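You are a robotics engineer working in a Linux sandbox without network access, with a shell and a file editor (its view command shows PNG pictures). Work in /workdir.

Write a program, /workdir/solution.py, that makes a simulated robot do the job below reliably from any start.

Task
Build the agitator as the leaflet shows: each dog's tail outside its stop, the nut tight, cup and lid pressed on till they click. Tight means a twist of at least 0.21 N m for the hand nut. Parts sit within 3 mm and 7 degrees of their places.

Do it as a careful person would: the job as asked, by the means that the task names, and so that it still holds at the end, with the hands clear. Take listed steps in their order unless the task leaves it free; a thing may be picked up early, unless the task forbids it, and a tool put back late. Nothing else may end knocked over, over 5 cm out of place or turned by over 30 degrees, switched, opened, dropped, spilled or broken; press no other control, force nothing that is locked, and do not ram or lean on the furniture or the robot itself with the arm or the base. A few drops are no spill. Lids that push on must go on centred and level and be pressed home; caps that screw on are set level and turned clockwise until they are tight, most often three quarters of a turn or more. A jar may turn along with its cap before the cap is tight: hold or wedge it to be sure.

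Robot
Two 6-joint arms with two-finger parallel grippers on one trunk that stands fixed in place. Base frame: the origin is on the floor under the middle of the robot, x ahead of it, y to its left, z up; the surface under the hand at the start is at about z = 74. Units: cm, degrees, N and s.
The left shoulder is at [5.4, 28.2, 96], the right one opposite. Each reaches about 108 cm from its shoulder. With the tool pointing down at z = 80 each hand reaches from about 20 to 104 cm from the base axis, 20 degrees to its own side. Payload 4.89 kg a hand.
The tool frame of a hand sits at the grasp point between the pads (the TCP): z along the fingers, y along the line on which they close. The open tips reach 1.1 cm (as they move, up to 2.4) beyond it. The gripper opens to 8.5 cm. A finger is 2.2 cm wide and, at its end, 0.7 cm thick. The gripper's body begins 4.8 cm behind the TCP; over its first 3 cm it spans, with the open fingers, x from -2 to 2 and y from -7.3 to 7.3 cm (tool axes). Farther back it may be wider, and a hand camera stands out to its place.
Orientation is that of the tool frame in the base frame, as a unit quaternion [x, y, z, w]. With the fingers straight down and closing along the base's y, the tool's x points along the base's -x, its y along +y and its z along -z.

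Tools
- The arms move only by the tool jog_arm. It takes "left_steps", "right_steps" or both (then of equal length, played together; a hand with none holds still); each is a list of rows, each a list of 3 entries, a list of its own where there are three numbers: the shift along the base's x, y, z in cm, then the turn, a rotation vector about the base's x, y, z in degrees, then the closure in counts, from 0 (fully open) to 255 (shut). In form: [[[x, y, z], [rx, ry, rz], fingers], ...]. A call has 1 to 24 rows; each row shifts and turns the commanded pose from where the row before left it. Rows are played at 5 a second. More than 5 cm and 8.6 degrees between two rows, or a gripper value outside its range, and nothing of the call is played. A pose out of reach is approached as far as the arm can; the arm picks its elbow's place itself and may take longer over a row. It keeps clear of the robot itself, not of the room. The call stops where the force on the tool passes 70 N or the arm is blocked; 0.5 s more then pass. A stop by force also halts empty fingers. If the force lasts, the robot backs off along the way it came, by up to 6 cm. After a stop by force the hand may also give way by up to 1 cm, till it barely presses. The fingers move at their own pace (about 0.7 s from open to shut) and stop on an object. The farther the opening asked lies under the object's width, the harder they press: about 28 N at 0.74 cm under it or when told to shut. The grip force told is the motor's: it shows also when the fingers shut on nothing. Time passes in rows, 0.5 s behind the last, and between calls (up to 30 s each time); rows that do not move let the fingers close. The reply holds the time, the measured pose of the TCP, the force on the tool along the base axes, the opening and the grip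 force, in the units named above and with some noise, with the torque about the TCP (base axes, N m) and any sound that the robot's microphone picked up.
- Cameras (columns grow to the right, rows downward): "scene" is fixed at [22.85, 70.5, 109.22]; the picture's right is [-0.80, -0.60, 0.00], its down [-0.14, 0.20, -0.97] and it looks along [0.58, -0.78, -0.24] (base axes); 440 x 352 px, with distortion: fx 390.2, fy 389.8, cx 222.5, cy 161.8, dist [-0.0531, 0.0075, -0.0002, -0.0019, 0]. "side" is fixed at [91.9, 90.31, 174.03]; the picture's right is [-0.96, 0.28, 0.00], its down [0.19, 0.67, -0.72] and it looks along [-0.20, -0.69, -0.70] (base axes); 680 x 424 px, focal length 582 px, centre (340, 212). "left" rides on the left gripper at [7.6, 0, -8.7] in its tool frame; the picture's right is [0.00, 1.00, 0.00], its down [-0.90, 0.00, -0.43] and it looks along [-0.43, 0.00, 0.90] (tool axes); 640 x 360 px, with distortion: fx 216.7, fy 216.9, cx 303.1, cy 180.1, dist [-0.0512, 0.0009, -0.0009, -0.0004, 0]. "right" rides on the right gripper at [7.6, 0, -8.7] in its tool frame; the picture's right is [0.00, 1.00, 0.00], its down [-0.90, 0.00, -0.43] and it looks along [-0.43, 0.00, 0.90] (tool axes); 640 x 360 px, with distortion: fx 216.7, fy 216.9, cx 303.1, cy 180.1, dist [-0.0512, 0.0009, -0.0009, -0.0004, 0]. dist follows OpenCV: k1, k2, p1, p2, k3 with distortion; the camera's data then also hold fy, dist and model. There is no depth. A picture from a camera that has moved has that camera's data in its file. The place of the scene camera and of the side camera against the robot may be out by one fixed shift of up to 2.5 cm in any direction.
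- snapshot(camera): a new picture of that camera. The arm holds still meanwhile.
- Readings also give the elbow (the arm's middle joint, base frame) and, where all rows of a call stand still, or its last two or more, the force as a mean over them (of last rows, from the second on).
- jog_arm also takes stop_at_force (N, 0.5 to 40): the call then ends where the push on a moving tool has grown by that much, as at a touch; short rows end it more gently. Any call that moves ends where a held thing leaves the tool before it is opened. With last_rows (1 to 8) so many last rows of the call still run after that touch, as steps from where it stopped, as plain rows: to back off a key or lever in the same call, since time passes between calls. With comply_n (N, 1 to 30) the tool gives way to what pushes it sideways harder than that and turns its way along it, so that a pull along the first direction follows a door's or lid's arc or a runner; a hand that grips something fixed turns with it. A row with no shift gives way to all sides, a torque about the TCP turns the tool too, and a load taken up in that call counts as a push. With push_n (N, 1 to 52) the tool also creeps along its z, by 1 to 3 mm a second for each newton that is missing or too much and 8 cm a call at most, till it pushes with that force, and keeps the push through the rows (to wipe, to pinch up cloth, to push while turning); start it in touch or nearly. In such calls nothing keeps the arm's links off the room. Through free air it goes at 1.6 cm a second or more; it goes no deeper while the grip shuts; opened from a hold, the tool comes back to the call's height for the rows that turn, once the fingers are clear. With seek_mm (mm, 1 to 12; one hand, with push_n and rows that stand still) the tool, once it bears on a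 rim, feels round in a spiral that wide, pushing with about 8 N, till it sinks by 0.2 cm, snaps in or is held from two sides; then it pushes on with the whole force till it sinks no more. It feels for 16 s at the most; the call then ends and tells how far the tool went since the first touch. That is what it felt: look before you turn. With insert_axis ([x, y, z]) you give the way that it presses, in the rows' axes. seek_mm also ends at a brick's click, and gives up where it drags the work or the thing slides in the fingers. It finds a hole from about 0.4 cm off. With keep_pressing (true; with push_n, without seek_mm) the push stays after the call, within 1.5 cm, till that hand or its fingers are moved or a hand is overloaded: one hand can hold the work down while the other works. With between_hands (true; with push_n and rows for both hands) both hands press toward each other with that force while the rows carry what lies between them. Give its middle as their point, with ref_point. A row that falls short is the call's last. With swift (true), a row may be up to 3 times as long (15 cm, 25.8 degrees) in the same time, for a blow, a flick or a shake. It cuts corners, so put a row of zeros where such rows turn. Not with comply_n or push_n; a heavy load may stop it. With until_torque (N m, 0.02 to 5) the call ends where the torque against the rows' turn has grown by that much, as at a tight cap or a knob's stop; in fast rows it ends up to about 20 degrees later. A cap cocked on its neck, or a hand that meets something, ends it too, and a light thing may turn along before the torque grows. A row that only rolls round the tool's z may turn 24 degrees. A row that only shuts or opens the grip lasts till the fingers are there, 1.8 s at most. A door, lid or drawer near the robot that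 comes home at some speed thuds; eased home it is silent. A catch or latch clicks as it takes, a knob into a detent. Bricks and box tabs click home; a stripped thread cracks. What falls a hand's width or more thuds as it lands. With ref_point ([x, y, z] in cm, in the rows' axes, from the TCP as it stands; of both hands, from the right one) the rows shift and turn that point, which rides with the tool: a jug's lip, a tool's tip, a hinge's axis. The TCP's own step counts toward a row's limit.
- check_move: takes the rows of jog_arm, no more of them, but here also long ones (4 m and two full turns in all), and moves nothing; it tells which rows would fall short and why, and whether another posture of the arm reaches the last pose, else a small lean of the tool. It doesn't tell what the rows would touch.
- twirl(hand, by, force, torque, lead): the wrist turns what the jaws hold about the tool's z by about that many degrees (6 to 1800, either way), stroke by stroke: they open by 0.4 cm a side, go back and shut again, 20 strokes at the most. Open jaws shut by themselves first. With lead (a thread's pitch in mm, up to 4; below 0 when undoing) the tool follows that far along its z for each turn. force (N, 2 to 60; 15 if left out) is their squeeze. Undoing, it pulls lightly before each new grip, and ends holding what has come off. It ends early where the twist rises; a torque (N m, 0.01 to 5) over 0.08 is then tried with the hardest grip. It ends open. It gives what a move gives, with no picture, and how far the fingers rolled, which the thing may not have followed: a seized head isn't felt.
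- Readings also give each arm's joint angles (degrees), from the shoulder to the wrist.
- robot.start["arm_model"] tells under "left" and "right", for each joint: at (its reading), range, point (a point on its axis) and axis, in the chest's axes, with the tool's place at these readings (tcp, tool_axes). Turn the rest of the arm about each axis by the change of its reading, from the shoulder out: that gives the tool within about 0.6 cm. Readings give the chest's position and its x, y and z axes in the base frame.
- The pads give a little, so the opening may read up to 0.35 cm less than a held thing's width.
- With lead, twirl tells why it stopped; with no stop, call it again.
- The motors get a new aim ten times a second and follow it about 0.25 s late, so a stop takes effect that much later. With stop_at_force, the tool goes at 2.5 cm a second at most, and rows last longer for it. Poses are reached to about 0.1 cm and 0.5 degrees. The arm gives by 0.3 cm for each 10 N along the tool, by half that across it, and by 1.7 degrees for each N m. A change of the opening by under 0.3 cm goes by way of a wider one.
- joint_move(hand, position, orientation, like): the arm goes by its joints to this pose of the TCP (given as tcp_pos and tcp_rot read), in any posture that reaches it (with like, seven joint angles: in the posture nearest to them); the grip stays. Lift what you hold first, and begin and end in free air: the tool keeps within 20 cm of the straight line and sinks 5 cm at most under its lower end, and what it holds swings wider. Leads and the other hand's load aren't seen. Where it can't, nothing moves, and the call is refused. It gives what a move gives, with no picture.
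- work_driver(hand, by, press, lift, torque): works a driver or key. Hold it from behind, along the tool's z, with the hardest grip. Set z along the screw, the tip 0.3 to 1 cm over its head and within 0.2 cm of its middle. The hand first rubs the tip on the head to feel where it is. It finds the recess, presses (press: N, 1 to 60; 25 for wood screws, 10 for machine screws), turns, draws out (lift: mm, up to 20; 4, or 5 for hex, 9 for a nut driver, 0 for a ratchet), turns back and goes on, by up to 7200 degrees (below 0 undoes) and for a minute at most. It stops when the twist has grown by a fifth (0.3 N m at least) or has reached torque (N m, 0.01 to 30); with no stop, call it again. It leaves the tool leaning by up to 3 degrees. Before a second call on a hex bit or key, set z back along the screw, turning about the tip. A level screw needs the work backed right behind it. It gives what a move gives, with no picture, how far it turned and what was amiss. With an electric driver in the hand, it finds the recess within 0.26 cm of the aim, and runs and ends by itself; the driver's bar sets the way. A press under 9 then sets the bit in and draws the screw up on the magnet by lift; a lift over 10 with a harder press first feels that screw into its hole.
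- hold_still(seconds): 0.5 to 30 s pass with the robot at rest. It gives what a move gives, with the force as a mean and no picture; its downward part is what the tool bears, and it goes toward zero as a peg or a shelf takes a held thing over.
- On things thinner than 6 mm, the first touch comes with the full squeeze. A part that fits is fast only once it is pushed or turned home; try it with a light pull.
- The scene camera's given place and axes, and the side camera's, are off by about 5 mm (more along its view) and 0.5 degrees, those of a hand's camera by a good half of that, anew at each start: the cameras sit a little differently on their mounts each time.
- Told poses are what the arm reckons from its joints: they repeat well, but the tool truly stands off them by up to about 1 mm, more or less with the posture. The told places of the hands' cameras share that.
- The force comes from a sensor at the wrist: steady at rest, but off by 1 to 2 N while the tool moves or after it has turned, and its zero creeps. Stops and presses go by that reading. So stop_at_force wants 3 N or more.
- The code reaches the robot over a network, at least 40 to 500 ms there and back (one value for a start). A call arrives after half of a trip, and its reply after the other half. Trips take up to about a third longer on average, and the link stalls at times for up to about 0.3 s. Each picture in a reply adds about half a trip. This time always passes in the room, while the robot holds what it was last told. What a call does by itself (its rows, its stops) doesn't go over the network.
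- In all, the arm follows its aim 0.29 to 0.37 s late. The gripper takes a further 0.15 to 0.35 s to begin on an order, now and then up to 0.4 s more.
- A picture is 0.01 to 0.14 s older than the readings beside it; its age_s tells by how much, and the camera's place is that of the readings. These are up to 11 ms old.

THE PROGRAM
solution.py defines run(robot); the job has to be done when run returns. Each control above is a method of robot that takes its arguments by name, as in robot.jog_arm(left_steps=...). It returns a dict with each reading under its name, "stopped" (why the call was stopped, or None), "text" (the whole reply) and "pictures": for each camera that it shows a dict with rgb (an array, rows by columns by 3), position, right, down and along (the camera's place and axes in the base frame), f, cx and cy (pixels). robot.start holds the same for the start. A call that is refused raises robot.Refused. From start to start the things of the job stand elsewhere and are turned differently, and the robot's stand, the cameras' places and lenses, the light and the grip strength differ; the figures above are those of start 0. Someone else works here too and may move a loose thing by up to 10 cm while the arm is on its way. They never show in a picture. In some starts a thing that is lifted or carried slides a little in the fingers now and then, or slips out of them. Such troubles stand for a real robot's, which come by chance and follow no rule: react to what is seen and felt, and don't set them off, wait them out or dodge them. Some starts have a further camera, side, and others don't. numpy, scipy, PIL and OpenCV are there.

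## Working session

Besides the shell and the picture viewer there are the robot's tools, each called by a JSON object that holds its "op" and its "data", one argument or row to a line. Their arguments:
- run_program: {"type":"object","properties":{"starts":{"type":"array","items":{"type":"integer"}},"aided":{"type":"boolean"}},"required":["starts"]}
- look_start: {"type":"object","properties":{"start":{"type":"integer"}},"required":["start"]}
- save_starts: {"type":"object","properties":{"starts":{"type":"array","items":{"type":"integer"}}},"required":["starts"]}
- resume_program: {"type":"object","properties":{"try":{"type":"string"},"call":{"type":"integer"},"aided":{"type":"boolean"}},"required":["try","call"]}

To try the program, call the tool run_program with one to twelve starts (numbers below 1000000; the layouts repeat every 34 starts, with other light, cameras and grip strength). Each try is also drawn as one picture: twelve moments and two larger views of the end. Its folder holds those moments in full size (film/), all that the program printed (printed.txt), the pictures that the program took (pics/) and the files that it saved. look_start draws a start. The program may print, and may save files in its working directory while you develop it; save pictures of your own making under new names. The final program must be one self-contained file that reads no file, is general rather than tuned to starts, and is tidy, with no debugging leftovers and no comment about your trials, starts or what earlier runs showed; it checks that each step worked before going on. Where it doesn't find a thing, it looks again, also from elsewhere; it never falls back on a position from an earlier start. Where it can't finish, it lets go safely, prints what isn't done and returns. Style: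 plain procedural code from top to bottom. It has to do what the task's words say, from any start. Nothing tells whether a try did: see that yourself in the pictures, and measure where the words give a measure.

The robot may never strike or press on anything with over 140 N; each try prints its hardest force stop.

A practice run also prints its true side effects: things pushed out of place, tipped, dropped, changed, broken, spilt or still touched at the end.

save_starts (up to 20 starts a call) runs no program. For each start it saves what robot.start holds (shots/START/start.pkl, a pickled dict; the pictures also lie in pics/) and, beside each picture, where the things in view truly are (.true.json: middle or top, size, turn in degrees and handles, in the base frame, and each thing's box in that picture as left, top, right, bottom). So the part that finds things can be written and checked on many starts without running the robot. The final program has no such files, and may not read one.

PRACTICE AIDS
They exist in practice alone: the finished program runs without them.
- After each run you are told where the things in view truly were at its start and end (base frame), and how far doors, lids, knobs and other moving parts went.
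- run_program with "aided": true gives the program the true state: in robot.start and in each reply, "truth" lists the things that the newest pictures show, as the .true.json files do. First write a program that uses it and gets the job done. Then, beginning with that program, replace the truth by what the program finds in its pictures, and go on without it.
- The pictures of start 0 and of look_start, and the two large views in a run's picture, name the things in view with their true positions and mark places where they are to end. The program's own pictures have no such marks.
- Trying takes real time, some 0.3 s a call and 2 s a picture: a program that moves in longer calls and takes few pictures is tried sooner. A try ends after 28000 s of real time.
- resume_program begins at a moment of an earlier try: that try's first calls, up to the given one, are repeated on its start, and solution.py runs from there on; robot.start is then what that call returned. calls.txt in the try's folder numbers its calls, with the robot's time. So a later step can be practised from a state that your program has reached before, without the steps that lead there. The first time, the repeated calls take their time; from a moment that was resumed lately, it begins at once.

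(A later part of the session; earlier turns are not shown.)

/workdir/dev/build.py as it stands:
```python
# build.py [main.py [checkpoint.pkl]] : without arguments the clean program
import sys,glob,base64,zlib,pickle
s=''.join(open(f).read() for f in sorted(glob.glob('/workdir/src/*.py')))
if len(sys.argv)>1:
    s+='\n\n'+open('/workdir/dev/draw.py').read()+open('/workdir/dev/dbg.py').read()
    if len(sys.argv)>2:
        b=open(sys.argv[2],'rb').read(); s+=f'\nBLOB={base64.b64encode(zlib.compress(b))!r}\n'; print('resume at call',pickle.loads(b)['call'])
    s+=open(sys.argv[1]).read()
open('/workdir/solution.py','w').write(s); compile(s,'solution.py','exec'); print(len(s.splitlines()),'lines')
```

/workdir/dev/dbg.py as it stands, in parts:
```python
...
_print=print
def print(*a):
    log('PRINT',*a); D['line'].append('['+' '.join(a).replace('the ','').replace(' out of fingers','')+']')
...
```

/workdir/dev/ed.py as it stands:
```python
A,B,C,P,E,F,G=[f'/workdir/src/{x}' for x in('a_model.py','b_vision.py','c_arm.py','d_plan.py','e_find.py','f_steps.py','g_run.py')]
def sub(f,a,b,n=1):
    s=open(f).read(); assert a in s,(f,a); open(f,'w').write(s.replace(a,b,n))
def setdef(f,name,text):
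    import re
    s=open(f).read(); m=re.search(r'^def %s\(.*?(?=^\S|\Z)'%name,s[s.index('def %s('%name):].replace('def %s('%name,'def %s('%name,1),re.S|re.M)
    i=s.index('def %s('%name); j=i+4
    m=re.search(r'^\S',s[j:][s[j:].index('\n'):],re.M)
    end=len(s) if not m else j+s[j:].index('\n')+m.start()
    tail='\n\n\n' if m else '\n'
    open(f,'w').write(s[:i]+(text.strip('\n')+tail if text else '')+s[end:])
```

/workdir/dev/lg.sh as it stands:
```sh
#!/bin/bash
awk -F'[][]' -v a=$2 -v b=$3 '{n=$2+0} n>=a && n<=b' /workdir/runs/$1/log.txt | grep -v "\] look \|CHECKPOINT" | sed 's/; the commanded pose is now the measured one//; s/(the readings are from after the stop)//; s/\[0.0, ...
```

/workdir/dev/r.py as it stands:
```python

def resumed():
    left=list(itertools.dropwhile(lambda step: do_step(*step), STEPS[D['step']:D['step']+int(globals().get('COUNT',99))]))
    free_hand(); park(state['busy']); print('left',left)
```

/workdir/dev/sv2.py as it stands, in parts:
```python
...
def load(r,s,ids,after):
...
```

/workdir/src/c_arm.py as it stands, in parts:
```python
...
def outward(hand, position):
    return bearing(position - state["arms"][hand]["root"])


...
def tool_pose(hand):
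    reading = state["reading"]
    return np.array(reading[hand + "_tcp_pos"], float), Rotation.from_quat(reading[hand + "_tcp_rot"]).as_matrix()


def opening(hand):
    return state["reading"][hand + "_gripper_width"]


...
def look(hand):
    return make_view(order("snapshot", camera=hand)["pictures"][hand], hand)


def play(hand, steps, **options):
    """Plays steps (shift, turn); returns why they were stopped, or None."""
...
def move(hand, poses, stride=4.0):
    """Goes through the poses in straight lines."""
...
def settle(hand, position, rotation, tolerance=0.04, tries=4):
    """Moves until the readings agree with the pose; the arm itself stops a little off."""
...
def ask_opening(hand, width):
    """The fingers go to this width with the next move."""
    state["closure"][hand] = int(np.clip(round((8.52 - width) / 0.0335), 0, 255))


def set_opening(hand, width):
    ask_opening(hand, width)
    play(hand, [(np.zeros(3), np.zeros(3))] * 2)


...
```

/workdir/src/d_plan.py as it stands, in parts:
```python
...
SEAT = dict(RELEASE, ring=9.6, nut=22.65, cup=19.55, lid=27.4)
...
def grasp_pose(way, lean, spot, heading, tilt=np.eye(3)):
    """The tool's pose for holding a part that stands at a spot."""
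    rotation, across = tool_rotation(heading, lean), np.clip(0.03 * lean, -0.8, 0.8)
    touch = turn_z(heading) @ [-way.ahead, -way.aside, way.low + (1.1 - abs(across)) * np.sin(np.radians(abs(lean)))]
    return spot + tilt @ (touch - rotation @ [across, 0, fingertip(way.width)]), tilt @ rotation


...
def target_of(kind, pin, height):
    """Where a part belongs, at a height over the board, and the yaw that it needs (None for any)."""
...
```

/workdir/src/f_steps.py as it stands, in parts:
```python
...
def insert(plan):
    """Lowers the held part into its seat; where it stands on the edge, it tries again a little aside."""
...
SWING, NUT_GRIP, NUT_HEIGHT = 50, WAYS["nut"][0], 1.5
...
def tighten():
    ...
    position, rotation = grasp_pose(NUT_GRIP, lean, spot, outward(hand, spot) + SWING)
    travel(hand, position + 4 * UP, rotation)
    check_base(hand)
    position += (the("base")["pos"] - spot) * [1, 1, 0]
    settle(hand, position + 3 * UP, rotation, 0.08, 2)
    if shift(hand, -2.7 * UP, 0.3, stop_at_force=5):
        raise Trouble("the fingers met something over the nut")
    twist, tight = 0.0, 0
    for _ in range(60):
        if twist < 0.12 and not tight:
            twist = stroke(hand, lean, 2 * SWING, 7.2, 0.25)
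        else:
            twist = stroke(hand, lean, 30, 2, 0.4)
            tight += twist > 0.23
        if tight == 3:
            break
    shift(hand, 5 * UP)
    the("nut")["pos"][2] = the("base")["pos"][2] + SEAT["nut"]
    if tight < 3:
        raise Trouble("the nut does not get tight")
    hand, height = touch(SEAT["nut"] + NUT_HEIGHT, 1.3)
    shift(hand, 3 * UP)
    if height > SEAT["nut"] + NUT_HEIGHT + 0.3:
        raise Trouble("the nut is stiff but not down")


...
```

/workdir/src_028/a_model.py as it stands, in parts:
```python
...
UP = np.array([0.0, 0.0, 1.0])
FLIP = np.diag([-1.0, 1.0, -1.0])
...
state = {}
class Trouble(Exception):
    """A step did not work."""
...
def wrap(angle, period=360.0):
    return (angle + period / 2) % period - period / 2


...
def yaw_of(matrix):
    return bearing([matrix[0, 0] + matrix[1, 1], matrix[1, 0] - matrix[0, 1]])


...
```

```bash
cd /workdir && ls runs/028_start126/film; tail -5 runs/028_start126/calls.txt; cat runs/028_start126/printed.txt | cut -c1-1500; for s in 124 125 127 128 129 130 131 132 133 134 135; do echo "== $s"; grep "push_n" runs/028_start$s/log.txt | tail -4 | sed 's/jog_arm //; s/{.push_n.*} ->//' | cut -c1-200;  done
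```

```text
00_0s.png
01_28s.png
02_87s.png
03_113s.png
04_166s.png
05_207s.png
06_290s.png
07_365s.png
08_510s.png
09_633s.png
10_824s.png
11_906s.png
488 895.0 s jog_arm
489 899.1 s jog_arm
490 901.1 s jog_arm
491 902.5 s jog_arm
492 905.8 s jog_arm
| 0:ring S0@4 t-0.08 l40/24 x1 -0.45 m0.52 | 55:auger l35/24 x1 -0.08 m0.72 | 76:cam r20/8 x1 -0.00 m0.52 | 97:dog r15p/22 x1 -0.18 m0.54 | 128:dog r25p/26 x9 -0.20 m0.63 | 185:dog r-20p/30 x1 -0.11 m0.55 | 203:dog r20p/38 x1 -0.01 m0.57 crook2.1 | 226:disc l35/18 x1 +0.04 m0.55 | 247:nut l35/18 x1 +0.14 m0.51 t-0.03 grip 24.8 strokes 36 0.14,0.16,0.18,0.17,0.16,0.16,0.21,0.18,0.22,0.24,0.27,0.25 | 449:cup r20/6 x1 -0.00 m0.79 | 466:lid r25/9 x1 +0.03 m0.63 t+0.16 [The agitator is built.] | end 492 906s ['snap', 'snap']
== 124
[363  757.2]    r 13 [0.0, 0.0, 0.0] [0.0, 0.0, -93.6] 255  [79.75, -11.31, 100.12] F [1.0, -2.3, 1.1] T [0.4, 0.11, -0.08] w 2.65 19.8 STOP stopped in row 9 (right hand): the torque grew by the amoun
[368  768.1]    r 15 [0.0, 0.0, 0.0] [0.0, 0.0, -30.0] 255  [79.71, -11.33, 100.1] F [0.9, -2.4, 1.3] T [0.32, 0.16, -0.04] w 2.67 19.7 STOP stopped in row 15 (right hand): the torque grew by the amou
[373  778.4]    r 15 [0.0, 0.0, 0.0] [0.0, 0.0, -30.0] 255  [79.72, -11.3, 100.05] F [2.4, -3.1, 1.5] T [0.36, 0.27, -0.04] w 2.67 19.9 STOP stopped in row 15 (right hand): the torque grew by the amou
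[378  788.2]    r 15 [0.0, 0.0, 0.0] [0.0, 0.0, -30.0] 255  [79.69, -11.31, 99.99] F [2.2, -3.4, 1.1] T [0.48, 0.26, -0.09] w 2.67 19.7 STOP stopped in row 15 (right hand): the torque grew by the amou
== 125
[377  710.0]    l 13 [0.0, 0.0, 0.0] [0.0, 0.0, -93.6] 255  [85.32, 4.89, 100.26] F [11.7, 2.7, 5.3] T [-0.4, 1.21, 0.08] w 2.75 38.0  
[383  722.6]    l 15 [0.0, 0.0, 0.0] [0.0, 0.0, -30.0] 255  [85.19, 4.74, 100.22] F [7.3, 3.5, 4.5] T [-0.14, 0.77, 0.21] w 2.69 37.6  
[387  728.8]    l 15 [0.0, 0.0, 0.0] [0.0, 0.0, -30.0] 255  [85.05, 4.55, 100.15] F [4.6, 1.5, 0.0] T [0.05, 0.44, -0.12] w 2.75 37.9 STOP stopped in row 3 (left hand): the torque grew by the amount a
[392  736.0]    l 15 [0.0, 0.0, 0.0] [0.0, 0.0, -30.0] 255  [85.04, 4.62, 100.3] F [3.7, 0.9, 0.3] T [-0.22, 0.5, -0.1] w 2.72 37.5 STOP stopped in row 5 (left hand): the torque grew by the amount ask
== 127
[423  844.8]    r 13 [0.0, 0.0, 0.0] [0.0, 0.0, -93.6] 255  [82.94, -4.5, 100.33] F [0.7, 0.9, 1.0] T [-0.19, -0.1, -0.31] w 2.65 36.4 STOP stopped in row 7 (right hand): the torque grew by the amount
[428  852.7]    r 15 [0.0, 0.0, 0.0] [0.0, 0.0, -30.0] 255  [82.93, -4.51, 100.28] F [0.2, 2.0, 1.7] T [-0.05, -0.13, -0.35] w 2.67 37.1 STOP stopped in row 8 (right hand): the torque grew by the amou
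[433  860.8]    r 15 [0.0, 0.0, 0.0] [0.0, 0.0, -30.0] 255  [82.94, -4.51, 100.21] F [-0.7, 1.4, 2.6] T [-0.13, -0.05, -0.41] w 2.67 37.3 STOP stopped in row 9 (right hand): the torque grew by the amo
[438  868.8]    r 15 [0.0, 0.0, 0.0] [0.0, 0.0, -30.0] 255  [82.99, -4.5, 100.19] F [0.1, 1.2, 1.4] T [-0.12, -0.17, -0.41] w 2.67 36.5 STOP stopped in row 9 (right hand): the torque grew by the amoun
== 128
[403  811.1]    r 13 [0.0, 0.0, 0.0] [0.0, 0.0, -93.6] 255  [80.98, -0.73, 100.32] F [0.7, -0.3, 0.9] T [-0.01, -0.14, -0.2] w 2.65 41.6 STOP stopped in row 5 (right hand): the torque grew by the amou
[408  819.5]    r 15 [0.0, 0.0, 0.0] [0.0, 0.0, -30.0] 255  [80.93, -0.67, 100.33] F [-0.3, 0.8, 1.8] T [-0.19, -0.14, -0.13] w 2.75 41.5 STOP stopped in row 6 (right hand): the torque grew by the amo
[413  825.8]    r 15 [0.0, 0.0, 0.0] [0.0, 0.0, -30.0] 255  [81.02, -0.68, 100.3] F [-1.3, 1.3, 0.9] T [-0.14, -0.15, -0.21] w 2.68 41.6 STOP stopped in row 3 (right hand): the torque grew by the amou
[418  832.5]    r 15 [0.0, 0.0, 0.0] [0.0, 0.0, -30.0] 255  [80.99, -0.68, 100.27] F [-0.3, 0.2, 1.9] T [-0.03, -0.09, -0.23] w 2.68 42.2 STOP stopped in row 3 (right hand): the torque grew by the amo
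== 129
[370  761.6]    r 13 [0.0, 0.0, 0.0] [0.0, 0.0, -93.6] 255  [78.46, -13.74, 100.27] F [0.3, 1.4, 0.4] T [-0.14, -0.01, -0.22] w 2.79 29.6 STOP stopped in row 4 (right hand): the torque grew by the amo
[375  771.2]    r 15 [0.0, 0.0, 0.0] [0.0, 0.0, -30.0] 255  [78.45, -13.73, 100.27] F [-0.6, 2.2, 1.1] T [-0.21, -0.05, -0.27] w 2.68 30.1 STOP stopped in row 8 (right hand): the torque grew by the am
[380  779.4]    r 15 [0.0, 0.0, 0.0] [0.0, 0.0, -30.0] 255  [78.53, -13.69, 100.21] F [-1.3, 0.5, 1.7] T [-0.37, -0.28, -0.2] w 2.68 29.2 STOP stopped in row 8 (right hand): the torque grew by the amo
[385  787.2]    r 15 [0.0, 0.0, 0.0] [0.0, 0.0, -30.0] 255  [78.56, -13.69, 100.17] F [-0.7, 1.9, 1.6] T [-0.24, -0.07, -0.38] w 2.68 29.8 STOP stopped in row 9 (right hand): the torque grew by the am
== 130
[378  745.3]    l 13 [0.0, 0.0, 0.0] [0.0, 0.0, -93.6] 255  [79.32, 9.49, 100.18] F [1.2, 0.2, 0.9] T [0.01, 0.01, -0.26] w 2.67 41.4 STOP stopped in row 5 (left hand): the torque grew by the amount a
[383  752.2]    l 15 [0.0, 0.0, 0.0] [0.0, 0.0, -30.0] 255  [79.3, 9.49, 100.23] F [1.4, 2.6, 1.7] T [-0.26, 0.1, -0.18] w 2.77 41.9 STOP stopped in row 4 (left hand): the torque grew by the amount as
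[389  759.6]    l 15 [0.0, 0.0, 0.0] [0.0, 0.0, -30.0] 255  [79.32, 9.51, 100.19] F [0.7, 0.1, 2.9] T [0.03, 0.11, -0.23] w 2.67 42.0 STOP stopped in row 3 (left hand): the torque grew by the amount a
[394  765.6]    l 15 [0.0, 0.0, 0.0] [0.0, 0.0, -30.0] 255  [79.32, 9.5, 100.18] F [1.8, 0.1, 1.3] T [0.0, 0.16, -0.38] w 2.64 41.6 STOP stopped in row 3 (left hand): the torque grew by the amount ask
== 131
[356  689.2]    l 13 [0.0, 0.0, 0.0] [0.0, 0.0, -93.6] 255  [79.6, 6.17, 100.25] F [0.0, -0.7, 1.5] T [0.14, -0.03, -0.16] w 2.75 33.8 STOP stopped in row 4 (left hand): the torque grew by the amount 
[361  699.1]    l 15 [0.0, 0.0, 0.0] [0.0, 0.0, -30.0] 255  [79.6, 6.17, 100.19] F [0.6, -1.1, 3.6] T [0.2, 0.12, -0.26] w 2.68 33.7 STOP stopped in row 12 (left hand): the torque grew by the amount a
[366  708.2]    l 15 [0.0, 0.0, 0.0] [0.0, 0.0, -30.0] 255  [79.64, 6.15, 100.15] F [-0.3, -1.5, 1.9] T [0.24, 0.01, -0.16] w 2.68 34.0 STOP stopped in row 13 (left hand): the torque grew by the amoun
[372  718.7]    l 15 [0.0, 0.0, 0.0] [0.0, 0.0, -30.0] 255  [79.61, 6.17, 100.19] F [0.4, -0.3, 2.9] T [0.18, 0.02, -0.11] w 2.68 33.8 STOP stopped in row 13 (left hand): the torque grew by the amount
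== 132
[428  843.7]    r 13 [0.0, 0.0, 0.0] [0.0, 0.0, -93.6] 255  [80.4, -0.59, 100.29] F [0.5, -0.8, 1.9] T [0.06, 0.04, -0.3] w 2.64 26.7 STOP stopped in row 8 (right hand): the torque grew by the amount 
[433  852.2]    r 15 [0.0, 0.0, 0.0] [0.0, 0.0, -30.0] 255  [80.39, -0.56, 100.33] F [1.4, -1.3, 3.0] T [0.03, 0.13, -0.2] w 2.69 26.9 STOP stopped in row 9 (right hand): the torque grew by the amount
[439  860.9]    r 15 [0.0, 0.0, 0.0] [0.0, 0.0, -30.0] 255  [80.36, -0.58, 100.39] F [0.7, -0.6, 1.9] T [0.05, 0.13, -0.27] w 2.69 26.5 STOP stopped in row 10 (right hand): the torque grew by the amou
[444  868.9]    r 15 [0.0, 0.0, 0.0] [0.0, 0.0, -30.0] 255  [80.41, -0.53, 100.33] F [1.5, -1.6, 2.9] T [0.04, 0.11, -0.24] w 2.69 27.0 STOP stopped in row 10 (right hand): the torque grew by the amou
== 133
[419  794.9]    l 13 [0.0, 0.0, 0.0] [0.0, 0.0, -93.6] 255  [80.78, 2.58, 100.3] F [-0.5, 1.4, 0.5] T [-0.06, -0.08, -0.22] w 2.76 39.8 STOP stopped in row 4 (left hand): the torque grew by the amount
[424  804.3]    l 15 [0.0, 0.0, 0.0] [0.0, 0.0, -30.0] 255  [80.76, 2.52, 100.22] F [-1.5, -0.8, -0.7] T [0.16, -0.24, -0.34] w 2.68 39.5 STOP stopped in row 12 (left hand): the torque grew by the amo
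[429  813.4]    l 15 [0.0, 0.0, 0.0] [0.0, 0.0, -30.0] 255  [80.77, 2.64, 100.19] F [-1.5, -1.4, 0.9] T [0.23, -0.23, -0.37] w 2.68 40.0 STOP stopped in row 13 (left hand): the torque grew by the amou
[435  821.0]    l 15 [0.0, 0.0, 0.0] [0.0, 0.0, -30.0] 255  [80.75, 2.66, 100.37] F [-0.3, -0.5, -0.5] T [0.2, -0.12, -0.33] w 2.81 39.7 STOP stopped in row 3 (left hand): the torque grew by the amoun
== 134
[410  797.8]    l 13 [0.0, 0.0, 0.0] [0.0, 0.0, -93.6] 255  [52.25, 62.89, 100.23] F [-0.7, 1.2, 0.8] T [-0.15, -0.18, -0.19] w 2.69 34.1 STOP stopped in row 6 (left hand): the torque grew by the amou
[415  806.4]    l 15 [0.0, 0.0, 0.0] [0.0, 0.0, -30.0] 255  [52.2, 62.83, 100.24] F [-0.6, 1.3, 2.1] T [-0.24, -0.12, -0.02] w 2.73 33.8 STOP stopped in row 8 (left hand): the torque grew by the amoun
[420  814.1]    l 15 [0.0, 0.0, 0.0] [0.0, 0.0, -30.0] 255  [52.24, 62.87, 100.22] F [-0.8, 1.1, 2.6] T [-0.18, -0.18, -0.32] w 2.69 33.8 STOP stopped in row 6 (left hand): the torque grew by the amou
[425  821.2]    l 15 [0.0, 0.0, 0.0] [0.0, 0.0, -30.0] 255  [52.23, 62.86, 100.23] F [-0.5, 0.9, 2.3] T [-0.2, -0.11, -0.31] w 2.69 33.7 STOP stopped in row 7 (left hand): the torque grew by the amoun
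== 135
[411  863.0]    r 13 [0.0, 0.0, 0.0] [0.0, 0.0, -93.6] 255  [85.01, -6.92, 100.35] F [0.8, 1.8, 0.0] T [-0.21, 0.0, -0.19] w 2.75 31.2 STOP stopped in row 5 (right hand): the torque grew by the amount
[416  873.2]    r 15 [0.0, 0.0, 0.0] [0.0, 0.0, -30.0] 255  [85.05, -6.78, 100.31] F [-0.2, 4.0, -0.1] T [-0.16, -0.07, -0.19] w 2.67 30.9 STOP stopped in row 13 (right hand): the torque grew by the a
[422  884.4]    r 15 [0.0, 0.0, 0.0] [0.0, 0.0, -30.0] 255  [85.03, -6.78, 100.24] F [-0.8, 3.3, 0.8] T [-0.41, -0.18, -0.28] w 2.67 30.9 STOP stopped in row 15 (right hand): the torque grew by the am
[427  891.8]    r 15 [0.0, 0.0, 0.0] [0.0, 0.0, -30.0] 255  [85.07, -6.89, 100.37] F [-0.7, 2.8, 0.6] T [-0.29, -0.05, -0.2] w 2.75 30.8 STOP stopped in row 3 (right hand): the torque grew by the amou
```

View /workdir/runs/028_start126/film.png

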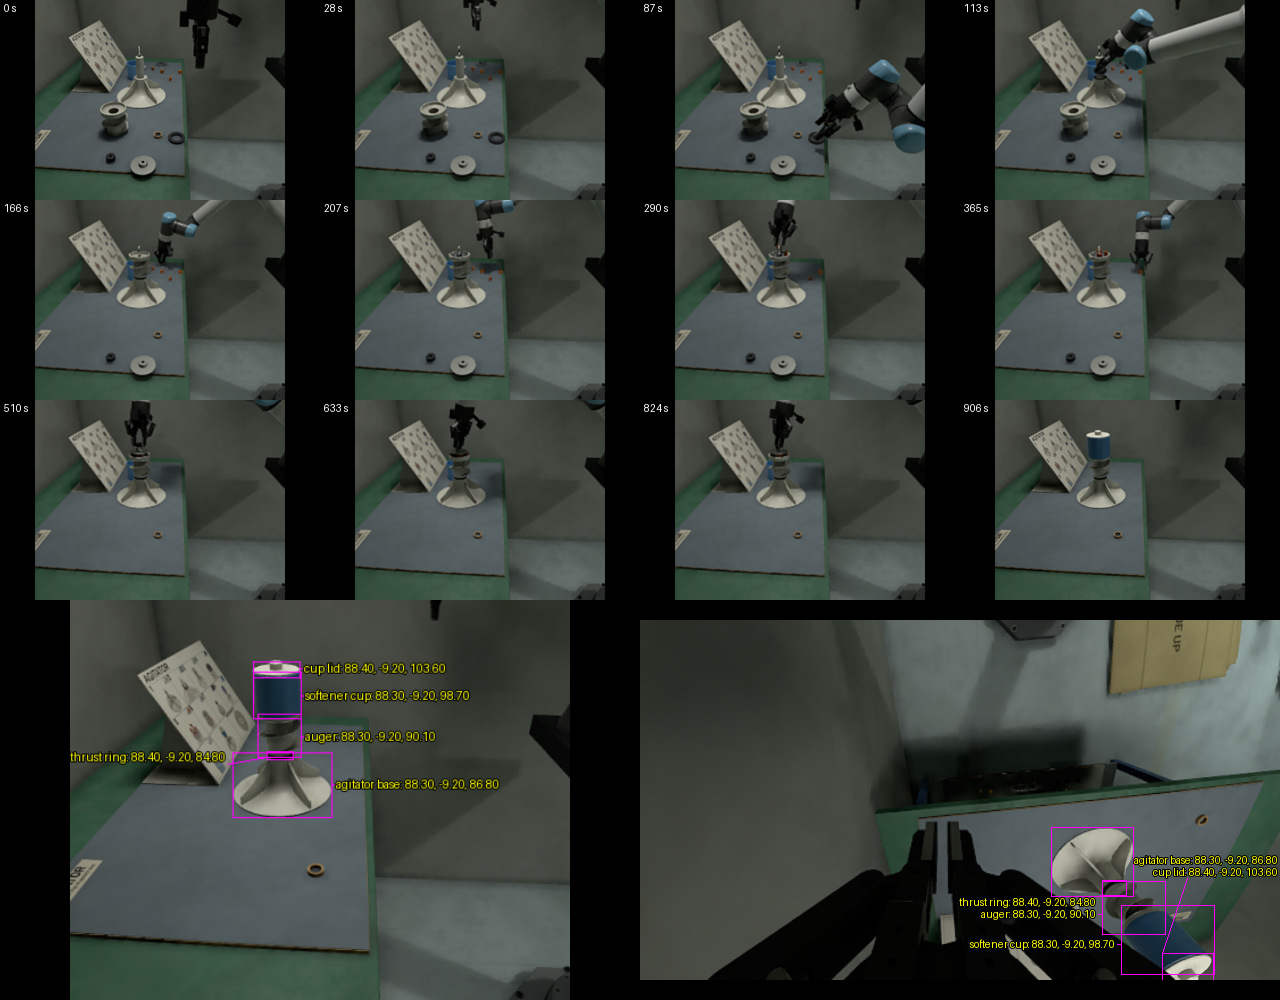

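```bash
cd /workdir && cat > dev/x7.py <<'EOF'

def trial(hand, lean, angle, pace, limit, push=6, sign=-1):
    spot = target_of("nut", 0, SEAT["nut"] + 0.1)[0]
    position, rotation = grasp_pose(NUT_GRIP, lean, spot, outward(hand, spot) - sign * angle / 2)
    move(hand, [(position + 0.3 * UP, rotation)])
    settle(hand, position, rotation, 0.08, 2)
    R = lambda: state["reading"]
    t0 = R()[hand + "_ft_torque"][2]
    set_opening(hand, -1)
    t1, w1, f1, y1 = R()[hand + "_ft_torque"][2], opening(hand), R()[hand + "_wrist_force"], yaw_of(tool_pose(hand)[1] @ FLIP)
    opts = dict(push_n=push) if push else {}
    stopped = play(hand, [(np.zeros(3), sign * pace * UP)] * int(angle / pace), until_torque=limit,
                   ref_point=(spot + 0.8 * UP - position).tolist(), **opts)
    t2, w2, f2, y2 = R()[hand + "_ft_torque"][2], opening(hand), R()[hand + "_wrist_force"], yaw_of(tool_pose(hand)[1] @ FLIP)
    play(hand, [(np.zeros(3), np.zeros(3))] * 3)
    t3 = R()[hand + "_ft_torque"][2]
    set_opening(hand, NUT_GRIP.width + 0.8)
    t4 = R()[hand + "_ft_torque"][2]
    _print(f"a{angle} p{pace} lim{limit} push{push} s{sign}: T free {t0} grip {t1} end {t2} later {t3} open {t4} w {w1} {w2} F {f1} {f2} turned {wrap(y2-y1):.1f}", (stopped or '')[:18])

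def resumed():
    hand, lean = "right", 14
    state["busy"] = hand
    ask_opening(hand, NUT_GRIP.width + 0.8)
    for a in [(30,2,0.2),(30,2,0.25),(30,2,0.3),(30,2,0.35),(30,2,0.4),(30,2,0.4,0),(40,4,0.3),(40,4,0.4),(40,4,0.4,0),(48,8,0.4),(48,8,0.4,0),(30,2,0.4),(30,2,0.4,12),(30,2,0.3),(30,2,0.2,6,1),(30,2,0.3,6,1),(30,2,0.4,6,1),(30,2,0.4,6,1)]:
        trial(hand, lean, *a)
    look(hand); _print([(t['name'], t['centre'], t.get('turn')) for t in D['truth']])
EOF
python dev/build.py dev/x7.py runs/028_start126/ck_cup1.pkl; sed -n 385,390p runs/028_start126/calls.txt; dev/lg.sh 028_start126 384 390
```

```text
resume at call 449
2029 lines
385 710.6 s jog_arm
386 712.6 s jog_arm
387 714.0 s jog_arm
388 714.9 s jog_arm
389 715.8 s jog_arm
390 717.2 s jog_arm
[384  709.1]    r 1 [-0.05,0.06,0.04] [-0.0,0.1,-0.1] 148  -> [88.13,-9.39,100.61] F [-0.4,-0.3,0.2] T [0.0,-0.01,-0.01] w 3.6 0.2  
[385  710.6]    r 2 0 0 255  -> [88.2,-9.39,100.67] F [1.4,-1.8,0.7] T [0.06,-0.08,-0.03] w 2.68 24.1  
[386  712.6]    r 13 0 [0.0,0.0,-93.6] 255 {'push_n': 6,'until_torque': 0.25,'ref_point': [0.0543459563800468,0.1647337577449619,-1.946341305436036]} -> [88.02,-9.27,100.69] F [-0.8,-0.9,2.2] T [-0.05,-0.07,-0.
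[387  714.0]    r 2 0 0 148  -> [88.02,-9.27,100.68] F [-1.0,-0.2,0.7] T [-0.04,-0.12,-0.05] w 3.6 0.1  
[387  714.0] STROKE right 14 100 0.25
[388  714.9]    r 1 [0.05,-0.06,0.26] [-0.1,0.0,2.3] 148  -> [88.15,-9.37,100.89] F [-1.3,0.3,0.9] T [-0.12,-0.11,-0.04] w 3.6 0.0  
[389  715.8]    r 1 [-0.08,0.04,-0.25] [-0.1,-0.1,0.1] 148  -> [88.05,-9.28,100.71] F [-2.0,-0.3,0.3] T [-0.02,-0.25,-0.07] w 3.6 0.1  
[390  717.2]    r 2 0 0 255  -> [88.05,-9.29,100.71] F [-2.0,-0.5,1.2] T [-0.01,-0.28,-0.07] w 2.68 24.3  
```

{"op": "resume_program", "data": {
  "try": "028_start126",
  "call": 387,
  "aided": true
}}

```text
start 126: the program ran to its end; ended at 889 s after 116 calls; force stops 0; side effects: none; picture: runs/029_start126/film.png
truly, at the start (base frame, cm): agitator base middle [88.3, -9.3, 86.8], turned -89.0 degrees; thrust ring middle [71.5, 20.2, 75.3], turned -152.0 degrees; auger middle [93.3, 17.1, 79.7], turned 111.0 degrees; dog cam middle [82.1, -51.1, 75.7], turned 29.0 degrees; drive dog middle [86.7, -40.8, 75.8], turned -118.0 degrees; drive dog middle [70.2, -36.8, 75.8], turned 110.0 degrees; drive dog middle [75.6, -27.3, 75.8], turned 178.0 degrees; drive dog middle [80.7, -37.1, 75.8], turned 161.0 degrees; retainer disc middle [81.0, 33.5, 76.0], turned 47.0 degrees; hand nut middle [91.2, 31.3, 75.7], turned -175.0 degrees; softener cup middle [94.4, -29.7, 79.1], turned -89.0 degrees; cup lid middle [96.0, -43.3, 76.1], turned 7.0 degrees
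truly, at the end (base frame, cm): agitator base middle [88.4, -9.1, 86.8], turned -150.0 degrees; thrust ring middle [88.5, -9.1, 84.8], turned 135.0 degrees; auger middle [88.4, -9.2, 90.1], turned 34.0 degrees; dog cam middle [88.5, -9.1, 94.7], turned 30.0 degrees; drive dog middle [86.6, -7.1, 95.2], turned 120.0 degrees; drive dog middle [90.4, -11.1, 95.2], turned -60.0 degrees; drive dog middle [90.5, -7.3, 95.2], turned 30.0 degrees; drive dog middle [86.4, -11.0, 95.2], turned -150.0 degrees; retainer disc middle [88.5, -9.1, 96.4], turned -55.0 degrees; hand nut middle [88.4, -9.1, 98.3], turned 74.0 degrees; softener cup middle [94.4, -29.7, 79.1], turned -89.0 degrees; cup lid middle [96.0, -43.3, 76.1], turned 7.0 degrees; agitator kit board middle [96.3, -9.2, 74.9], turned -90.0 degrees; leaflet middle [113.5, -31.6, 88.2], turned -89.0 degrees
s-1: T free -0.04 grip -0.02 end 0.21 later 0.12 open -0.05 w 2.76 2.76 F [-2.5, -0.2, 1.4] [-1.0, 1.0, 1.2] turned -29.2 
a40 p4 lim0.3 push6 s-1: T free 0.01 grip 0.0 end -0.11 later -0.08 open -0.01 w 2.79 2.68 F [0.1, -0.7, 0.2] [-1.0, -0.2, 1.4] turned -24.6 stopped in row 8 (
a40 p4 lim0.4 push6 s-1: T free 0.02 grip 0.02 end 0.17 later 0.12 open -0.06 w 2.79 2.79 F [0.7, -0.2, -0.2] [-0.9, 1.4, 4.3] turned -39.9 
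a40 p4 lim0.4 push0 s-1: T free 0.01 grip 0.06 end 0.25 later 0.11 open -0.08 w 2.76 2.68 F [0.1, 0.5, 0.5] [-0.9, 0.5, 1.0] turned -39.7 
a48 p8 lim0.4 push6 s-1: T free -0.03 grip -0.04 end 0.34 later 0.13 open -0.04 w 2.72 2.68 F [1.5, -1.5, 0.2] [0.0, -0.7, 4.3] turned -47.0 
a48 p8 lim0.4 push0 s-1: T free -0.02 grip -0.02 end 0.08 later 0.05 open -0.04 w 2.76 2.68 F [-1.4, 1.1, -0.4] [-1.7, 1.0, 1.3] turned -47.8 
a30 p2 lim0.4 push6 s-1: T free -0.03 grip -0.02 end 0.0 later -0.07 open -0.03 w 2.68 2.76 F [-0.7, 1.1, 0.6] [-1.0, -0.9, 6.4] turned -29.9 
a30 p2 lim0.4 push12 s-1: T free 0.0 grip -0.03 end -0.11 later -0.11 open -0.05 w 2.68 2.76 F [1.2, -0.3, 1.1] [-0.7, -2.2, 10.5] turned -29.9 
a30 p2 lim0.3 push6 s-1: T free -0.03 grip -0.04 end -0.27 later -0.11 open -0.03 w 2.68 2.68 F [0.1, 1.4, 0.6] [-0.3, 1.0, -0.1] turned -2.7 stopped in row 3 (
a30 p2 lim0.2 push6 s1: T free -0.02 grip -0.01 end 0.05 later 0.0 open -0.04 w 2.76 2.76 F [-2.2, 2.3, 1.9] [-0.5, 1.3, 1.6] turned 0.8 stopped in row 2 (
a30 p2 lim0.3 push6 s1: T free -0.05 grip -0.11 end 0.03 later -0.09 open -0.04 w 2.76 2.76 F [0.0, 0.9, 1.3] [-0.8, 0.7, 1.4] turned 1.4 stopped in row 3 (
a30 p2 lim0.4 push6 s1: T free -0.03 grip -0.01 end -0.24 later -0.11 open 0.0 w 2.72 2.68 F [-1.7, 1.9, 0.8] [0.3, 0.2, 4.9] turned 29.5 
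a30 p2 lim0.4 push6 s1: T free -0.04 grip -0.1 end -0.15 later -0.1 open -0.04 w 2.72 2.68 F [-0.7, -0.9, 1.3] [0.0, -0.6, 6.0] turned 29.9 
[('agitator base', [88.4, -9.1, 86.8], None), ('thrust ring', [88.5, -9.1, 84.8], None), ('auger', [88.4, -9.2, 90.1], None), ('dog cam', [88.5, -9.1, 94.7], None), ('drive dog', [86.6, -7.1, 95.2], None), ('drive dog', [90.4, -11.1, 95.2], None), ('drive dog', [90.5, -7.3, 95.2], None), ('drive dog', [86.4, -11.0, 95.2], None), ('retainer disc', [88.5, -9.1, 96.4], None), ('hand nut', [88.4, -9.1, 98.3], None), ('softener cup', [94.4, -29.7, 79.1], None), ('cup lid', [96.0, -43.3, 76.1], None), ('agitator kit board', [96.3, -9.2, 74.9], None), ('leaflet', [113.5, -31.6, 88.2], None)]
| end 565 889s []
```

```bash
cd /workdir; cat runs/029_start126/printed.txt | cut -c1-220 | head -20; python - <<'EOF'
import pickle,glob
for f in sorted(glob.glob('/workdir/runs/028_start126/v*.pkl'))[-14:]:
    d=pickle.load(open(f,'rb'))
    print(f[-8:],d['call'],[(t['name'][:9],t['centre'],[t[k] for k in t if 'turn' in k or 'yaw' in k]) for t in d['truth'] if t['name'] in('agitator base','hand nut','dog cam')])
EOF
```

```text
a30 p2 lim0.2 push6 s-1: T free -0.06 grip -0.09 end -0.32 later -0.1 open -0.04 w 2.68 2.68 F [-0.4, -1.0, 0.7] [-0.4, -0.2, 1.1] turned -2.2 stopped in row 3 (
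a30 p2 lim0.25 push6 s-1: T free -0.04 grip -0.11 end -0.29 later -0.18 open -0.08 w 2.68 2.68 F [-1.4, -0.7, 1.3] [-0.4, 1.2, 1.1] turned -3.1 stopped in row 3 (
a30 p2 lim0.3 push6 s-1: T free -0.06 grip -0.03 end -0.32 later -0.12 open -0.04 w 2.68 2.68 F [-2.1, 1.3, 0.4] [-1.6, 0.9, 1.1] turned -4.6 stopped in row 4 (
a30 p2 lim0.35 push6 s-1: T free -0.06 grip -0.1 end -0.17 later -0.12 open -0.04 w 2.72 2.68 F [-0.1, -1.4, 1.1] [-1.3, -0.3, 1.3] turned -7.3 stopped in row 5 (
a30 p2 lim0.4 push6 s-1: T free -0.05 grip -0.05 end 0.1 later 0.05 open -0.06 w 2.72 2.79 F [-2.1, 0.2, 1.4] [-2.9, 0.0, 5.9] turned -29.6 
a30 p2 lim0.4 push0 s-1: T free -0.04 grip -0.02 end 0.21 later 0.12 open -0.05 w 2.76 2.76 F [-2.5, -0.2, 1.4] [-1.0, 1.0, 1.2] turned -29.2 
a40 p4 lim0.3 push6 s-1: T free 0.01 grip 0.0 end -0.11 later -0.08 open -0.01 w 2.79 2.68 F [0.1, -0.7, 0.2] [-1.0, -0.2, 1.4] turned -24.6 stopped in row 8 (
a40 p4 lim0.4 push6 s-1: T free 0.02 grip 0.02 end 0.17 later 0.12 open -0.06 w 2.79 2.79 F [0.7, -0.2, -0.2] [-0.9, 1.4, 4.3] turned -39.9 
a40 p4 lim0.4 push0 s-1: T free 0.01 grip 0.06 end 0.25 later 0.11 open -0.08 w 2.76 2.68 F [0.1, 0.5, 0.5] [-0.9, 0.5, 1.0] turned -39.7 
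a48 p8 lim0.4 push6 s-1: T free -0.03 grip -0.04 end 0.34 later 0.13 open -0.04 w 2.72 2.68 F [1.5, -1.5, 0.2] [0.0, -0.7, 4.3] turned -47.0 
a48 p8 lim0.4 push0 s-1: T free -0.02 grip -0.02 end 0.08 later 0.05 open -0.04 w 2.76 2.68 F [-1.4, 1.1, -0.4] [-1.7, 1.0, 1.3] turned -47.8 
a30 p2 lim0.4 push6 s-1: T free -0.03 grip -0.02 end 0.0 later -0.07 open -0.03 w 2.68 2.76 F [-0.7, 1.1, 0.6] [-1.0, -0.9, 6.4] turned -29.9 
a30 p2 lim0.4 push12 s-1: T free 0.0 grip -0.03 end -0.11 later -0.11 open -0.05 w 2.68 2.76 F [1.2, -0.3, 1.1] [-0.7, -2.2, 10.5] turned -29.9 
a30 p2 lim0.3 push6 s-1: T free -0.03 grip -0.04 end -0.27 later -0.11 open -0.03 w 2.68 2.68 F [0.1, 1.4, 0.6] [-0.3, 1.0, -0.1] turned -2.7 stopped in row 3 (
a30 p2 lim0.2 push6 s1: T free -0.02 grip -0.01 end 0.05 later 0.0 open -0.04 w 2.76 2.76 F [-2.2, 2.3, 1.9] [-0.5, 1.3, 1.6] turned 0.8 stopped in row 2 (
a30 p2 lim0.3 push6 s1: T free -0.05 grip -0.11 end 0.03 later -0.09 open -0.04 w 2.76 2.76 F [0.0, 0.9, 1.3] [-0.8, 0.7, 1.4] turned 1.4 stopped in row 3 (
a30 p2 lim0.4 push6 s1: T free -0.03 grip -0.01 end -0.24 later -0.11 open 0.0 w 2.72 2.68 F [-1.7, 1.9, 0.8] [0.3, 0.2, 4.9] turned 29.5 
a30 p2 lim0.4 push6 s1: T free -0.04 grip -0.1 end -0.15 later -0.1 open -0.04 w 2.72 2.68 F [-0.7, -0.9, 1.3] [0.0, -0.6, 6.0] turned 29.9 
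[('agitator base', [88.4, -9.1, 86.8], None), ('thrust ring', [88.5, -9.1, 84.8], None), ('auger', [88.4, -9.2, 90.1], None), ('dog cam', [88.5, -9.1, 94.7], None), ('drive dog', [86.6, -7.1, 95.2], None), ('drive dog', 
| end 565 889s []
v070.pkl 268 [('agitator ', [88.3, -9.3, 86.8], [-90.0]), ('dog cam', [88.2, -9.3, 94.7], [91.0]), ('hand nut', [88.3, -9.3, 99.0], [162.0])]
v071.pkl 271 [('agitator ', [88.3, -9.3, 86.8], [-90.0]), ('dog cam', [88.2, -9.3, 94.7], [91.0]), ('hand nut', [88.3, -9.3, 99.0], [162.0])]
v072.pkl 446 [('agitator ', [88.3, -9.2, 86.8], [-92.0]), ('dog cam', [88.3, -9.1, 94.7], [88.0]), ('hand nut', [88.3, -9.2, 98.3], [128.0])]
v073.pkl 451 [('agitator ', [88.3, -9.2, 86.8], [-92.0]), ('dog cam', [88.3, -9.1, 94.7], [88.0]), ('hand nut', [88.3, -9.2, 98.3], [128.0])]
v074.pkl 453 [('agitator ', [88.3, -9.2, 86.8], [-92.0]), ('dog cam', [88.3, -9.1, 94.7], [88.0]), ('hand nut', [88.3, -9.2, 98.3], [128.0])]
v075.pkl 458 [('agitator ', [88.3, -9.2, 86.8], [-92.0]), ('dog cam', [88.3, -9.1, 94.7], [88.0]), ('hand nut', [88.3, -9.2, 98.3], [128.0])]
v076.pkl 461 [('agitator ', [88.3, -9.2, 86.8], [-92.0]), ('dog cam', [88.3, -9.1, 94.7], [88.0]), ('hand nut', [88.3, -9.2, 98.3], [128.0])]
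v077.pkl 466 [('agitator ', [88.3, -9.2, 86.8], [-92.0]), ('dog cam', [88.3, -9.1, 94.7], [88.0]), ('hand nut', [88.3, -9.2, 98.3], [128.0])]
v078.pkl 468 [('agitator ', [88.3, -9.2, 86.8], [-92.0]), ('dog cam', [88.3, -9.1, 94.7], [88.0]), ('hand nut', [88.3, -9.2, 98.3], [128.0])]
v079.pkl 470 [('agitator ', [88.3, -9.2, 86.8], [-92.0]), ('dog cam', [88.3, -9.1, 94.7], [88.0]), ('hand nut', [88.3, -9.2, 98.3], [128.0])]
v080.pkl 475 [('agitator ', [88.3, -9.2, 86.8], [-92.0]), ('dog cam', [88.3, -9.1, 94.7], [88.0]), ('hand nut', [88.3, -9.2, 98.3], [128.0])]
v081.pkl 478 [('agitator ', [88.3, -9.2, 86.8], [-92.0]), ('dog cam', [88.3, -9.1, 94.7], [88.0]), ('hand nut', [88.3, -9.2, 98.3], [128.0])]
v082.pkl 485 [('agitator ', [88.3, -9.2, 86.8], [-92.0]), ('dog cam', [88.3, -9.1, 94.7], [88.0]), ('hand nut', [88.3, -9.2, 98.3], [128.0])]
v083.pkl 487 [('agitator ', [88.3, -9.2, 86.8], [-92.0]), ('dog cam', [88.3, -9.1, 94.7], [88.0]), ('hand nut', [88.3, -9.2, 98.3], [128.0])]
```

```bash
cd /workdir && grep -o "grip [0-9.]* strokes [0-9]* [0-9.,-]*" runs/0[12]*_start*/printed.txt | sed 's/runs.//; s/.printed.txt:/ /' | sort -k3 -n | head -24
```

```text
024_start119 grip 19.8 strokes 27 0.40,0.40,0.40
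028_start124 grip 20.4 strokes 27 0.40,0.40,0.40
019_start24 grip 23.8 strokes 27 0.40,0.40,0.40
028_start126 grip 24.8 strokes 36 0.14,0.16,0.18,0.17,0.16,0.16,0.21,0.18,0.22,0.24,0.27,0.25
019_start8 grip 25.1 strokes 27 0.40,0.40,0.32
024_start114 grip 25.5 strokes 30 0.40,0.22,0.17,0.06,0.40,0.40
028_start132 grip 26.9 strokes 27 0.40,0.40,0.40
028_start129 grip 29.6 strokes 27 0.40,0.40,0.40
024_start116 grip 30.2 strokes 27 0.40,0.40,0.40
028_start135 grip 30.9 strokes 27 0.40,0.40,0.40
024_start121 grip 31.6 strokes 27 0.40,0.40,0.40
019_start19 grip 32.6 strokes 27 0.40,0.40,0.40
028_start134 grip 33.4 strokes 27 0.40,0.40,0.40
028_start131 grip 33.9 strokes 27 0.40,0.40,0.40
024_start120 grip 35.6 strokes 29 0.08,0.40,0.40,0.40
024_start113 grip 36.1 strokes 27 0.40,0.40,0.40
028_start127 grip 36.6 strokes 27 0.40,0.40,0.40
024_start117 grip 36.7 strokes 27 0.29,0.38,0.40
028_start125 grip 37.2 strokes 27 0.32,0.40,0.40
028_start133 grip 39.2 strokes 27 0.40,0.40,0.40
019_start1 grip 39.8 strokes 27 0.40,0.40,0.40
019_start14 grip 40.1 strokes 27 0.40,0.40,0.40
024_start115 grip 41.1 strokes 27 0.40,0.40,0.40
028_start128 grip 41.7 strokes 27 0.40,0.40,0.40
```

```bash
cd /workdir
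python - <<'EOF'
import sys; sys.path.insert(0,'dev')
from ed import *
setdef(F,'stroke','''
def twist_on(hand):
    return state["reading"][hand + "_ft_torque"][2]


def stroke(hand, lean, angle, pace, limit):
    """Turns the nut clockwise once, pressing the base onto the board; returns the twist that it took (N m)."""
    spot = target_of("nut", 0, SEAT["nut"] + 0.1)[0]
    position, rotation = grasp_pose(NUT_GRIP, lean, spot, outward(hand, spot) + angle / 2)
    move(hand, [(position + 0.3 * UP, rotation)])
    settle(hand, position, rotation, 0.08, 2)
    unloaded = twist_on(hand)
    set_opening(hand, -1)
    if abs(opening(hand) - NUT_GRIP.width) > 0.3:
        raise Trouble("the fingers did not get the nut")
    growth = max(0.1, limit - (twist_on(hand) - unloaded))
    stopped = play(hand, [(np.zeros(3), -pace * UP)] * int(angle / pace), push_n=6, until_torque=growth,
                   ref_point=(spot + 0.8 * UP - position).tolist())
    loaded = twist_on(hand)
    set_opening(hand, NUT_GRIP.width + 0.8)
    return limit if stopped else loaded - twist_on(hand)
''')
sub(F,'''    for _ in range(60):
        if twist < 0.12 and not tight:
            twist = stroke(hand, lean, 2 * SWING, 7.2, 0.25)
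        else:
            twist = stroke(hand, lean, 30, 2, 0.4)
            tight += twist > 0.23
        if tight == 3:
            break
''','''    for limit in (0.4, 0.32, 0.4, 0.26) * 15:
        if twist < 0.12 and not tight:
            twist = stroke(hand, lean, 2 * SWING, 7.2, 0.25)
        else:
            twist = stroke(hand, lean, 36, 2, limit)
            tight += twist > 0.24
        if tight == 4:
            break
''')
sub(F,'    if tight < 3:\n','    if not tight:\n')
EOF
python dev/build.py dev/r.py
```

```text
2010 lines
```

```bash
cd /workdir && for d in runs/024_start* runs/028_start*; do grep -o "\[[a-z]*: [^]]*\]" $d/printed.txt | tr '\n' ' ' | sed "s|^|$(basename $d): |; s|$|\n|"; done; echo; for d in runs/024_start* runs/028_start*; do grep -B1 "PRINT [a-z]*: the .* slipped" $d/log.txt | grep -v "^--" | sed 's/jog_arm //; s/, /,/g' | cut -c1-150 | paste - - | sed "s|^|$(basename $d | cut -c10-) |" | sed 's/F \[.*\t/ | /' ; done
```

```text
024_start112: [dog: dog is not where it was] [dog: dog slipped] 
024_start113: [dog: no dog is to be seen on board] 
024_start114: [nut: nut is not where it was] 
024_start115: [dog: no dog is to be seen on board] [dog: a dog is not where it was] [dog: a dog is not where it was] [dog: a dog is not where it was] [dog: no dog is to be seen on board] 
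024_start116: [dog: dog slipped] [disc: disc slipped] [nut: nut is not where it was] 
024_start118: [dog: a dog is not where it was] 
024_start119: [auger: auger is not where it was] [dog: dog slipped] 
024_start121: [dog: dog slipped] [dog: lying dog slipped] 
024_start123: [dog: dog slipped] [dog: no camera gets over spot] [dog: a dog is not where it was] [dog: no dog is to be seen on board] [dog: no dog is to be seen on board] [dog: a dog is not where it was] [dog: no dog is to be seen on board] 
028_start127: [cam: cam slipped] 
028_start128: [dog: dog slipped] 
028_start129: [cam: cam is not where it was] 
028_start132: [auger: auger slipped] [cam: cam slipped] 
028_start133: [cam: cam slipped] 
028_start134: [auger: auger slipped] [disc: no disc is to be seen on board] 
028_start135: [disc: disc slipped] 

112 [225  435.3]    r 21 [-5.42,31.11,24.5] [-0.1,-0.0,-36.5] 255  -> [80.31,-20.58,103.35]  | [225  435.3] PRINT dog: the dog slipped out of the fingers
116 [131  273.5]    r 24 [17.95,26.03,24.45] [0.0,0.0,116.5] 255  -> [73.59,-14.67,90.9]  | [131  273.5] PRINT dog: the dog slipped out of the fingers
116 [253  510.0]    l 24 [2.2,-44.59,24.52] [0.0,0.0,-31.5] 255  -> [78.63,15.1,89.16]  | [253  510.0] PRINT disc: the disc slipped out of the fingers
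119 [141  359.5]    r 24 [-10.24,36.12,24.57] [0.0,0.0,68.4] 255  -> [87.21,-36.03,87.55]  | [141  359.5] PRINT dog: the dog slipped out of the fingers
121 [118  282.3]    r 24 [15.92,38.46,24.37] [0.0,-0.1,52.3] 255  -> [86.98,1.8,103.92]  | [118  282.3] PRINT dog: the dog slipped out of the fingers
121 [319  742.0]    r 13 [2.39,-2.4,0.8] [63.7,63.6,-0.0] 255  -> [73.89,-10.6,79.64]  | [319  742.0] PRINT dog: the lying dog slipped out of the fingers
123 [167  308.6]    r 16 [3.54,20.82,24.34] [0.0,0.0,-50.7] 255  -> [81.39,-9.07,104.1]  | [167  308.6] PRINT dog: the dog slipped out of the fingers
127 [ 87  178.7]    r 24 [7.79,42.19,24.53] [-0.0,-0.1,-1.0] 255  -> [78.59,-29.24,79.95]  | [ 87  178.7] PRINT cam: the cam slipped out of the fingers
128 [171  328.2]    r 24 [4.54,28.87,18.11] [0.0,-0.1,136.0] 255  -> [73.22,-25.77,83.09]  | [171  328.2] PRINT dog: the dog slipped out of the fingers
132 [ 64  131.4]    l 19 [-12.74,-23.25,24.3] [-0.1,0.1,-17.5] 255  -> [89.18,17.77,95.76]  | [ 64  131.4] PRINT auger: the auger slipped out of the fingers
132 [120  254.8]    r 16 [10.1,18.72,24.15] [0.1,-0.1,0.2] 255  -> [70.85,-18.37,80.04]  | [120  254.8] PRINT cam: the cam slipped out of the fingers
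133 [ 86  173.1]    r 16 [8.64,19.51,24.39] [-0.1,0.5,0.5] 255  -> [76.48,-6.6,104.18]  | [ 86  173.1] PRINT cam: the cam slipped out of the fingers
134 [ 65  126.3]    l 17 [10.07,-21.85,24.21] [-0.3,0.2,-25.5] 255  -> [42.95,80.9,101.27]  | [ 65  126.3] PRINT auger: the auger slipped out of the fingers
135 [201  407.2]    l 21 [14.07,-32.53,24.36] [0.1,0.0,-32.8] 255  -> [77.24,11.11,80.62]  | [201  407.2] PRINT disc: the disc slipped out of the fingers
```

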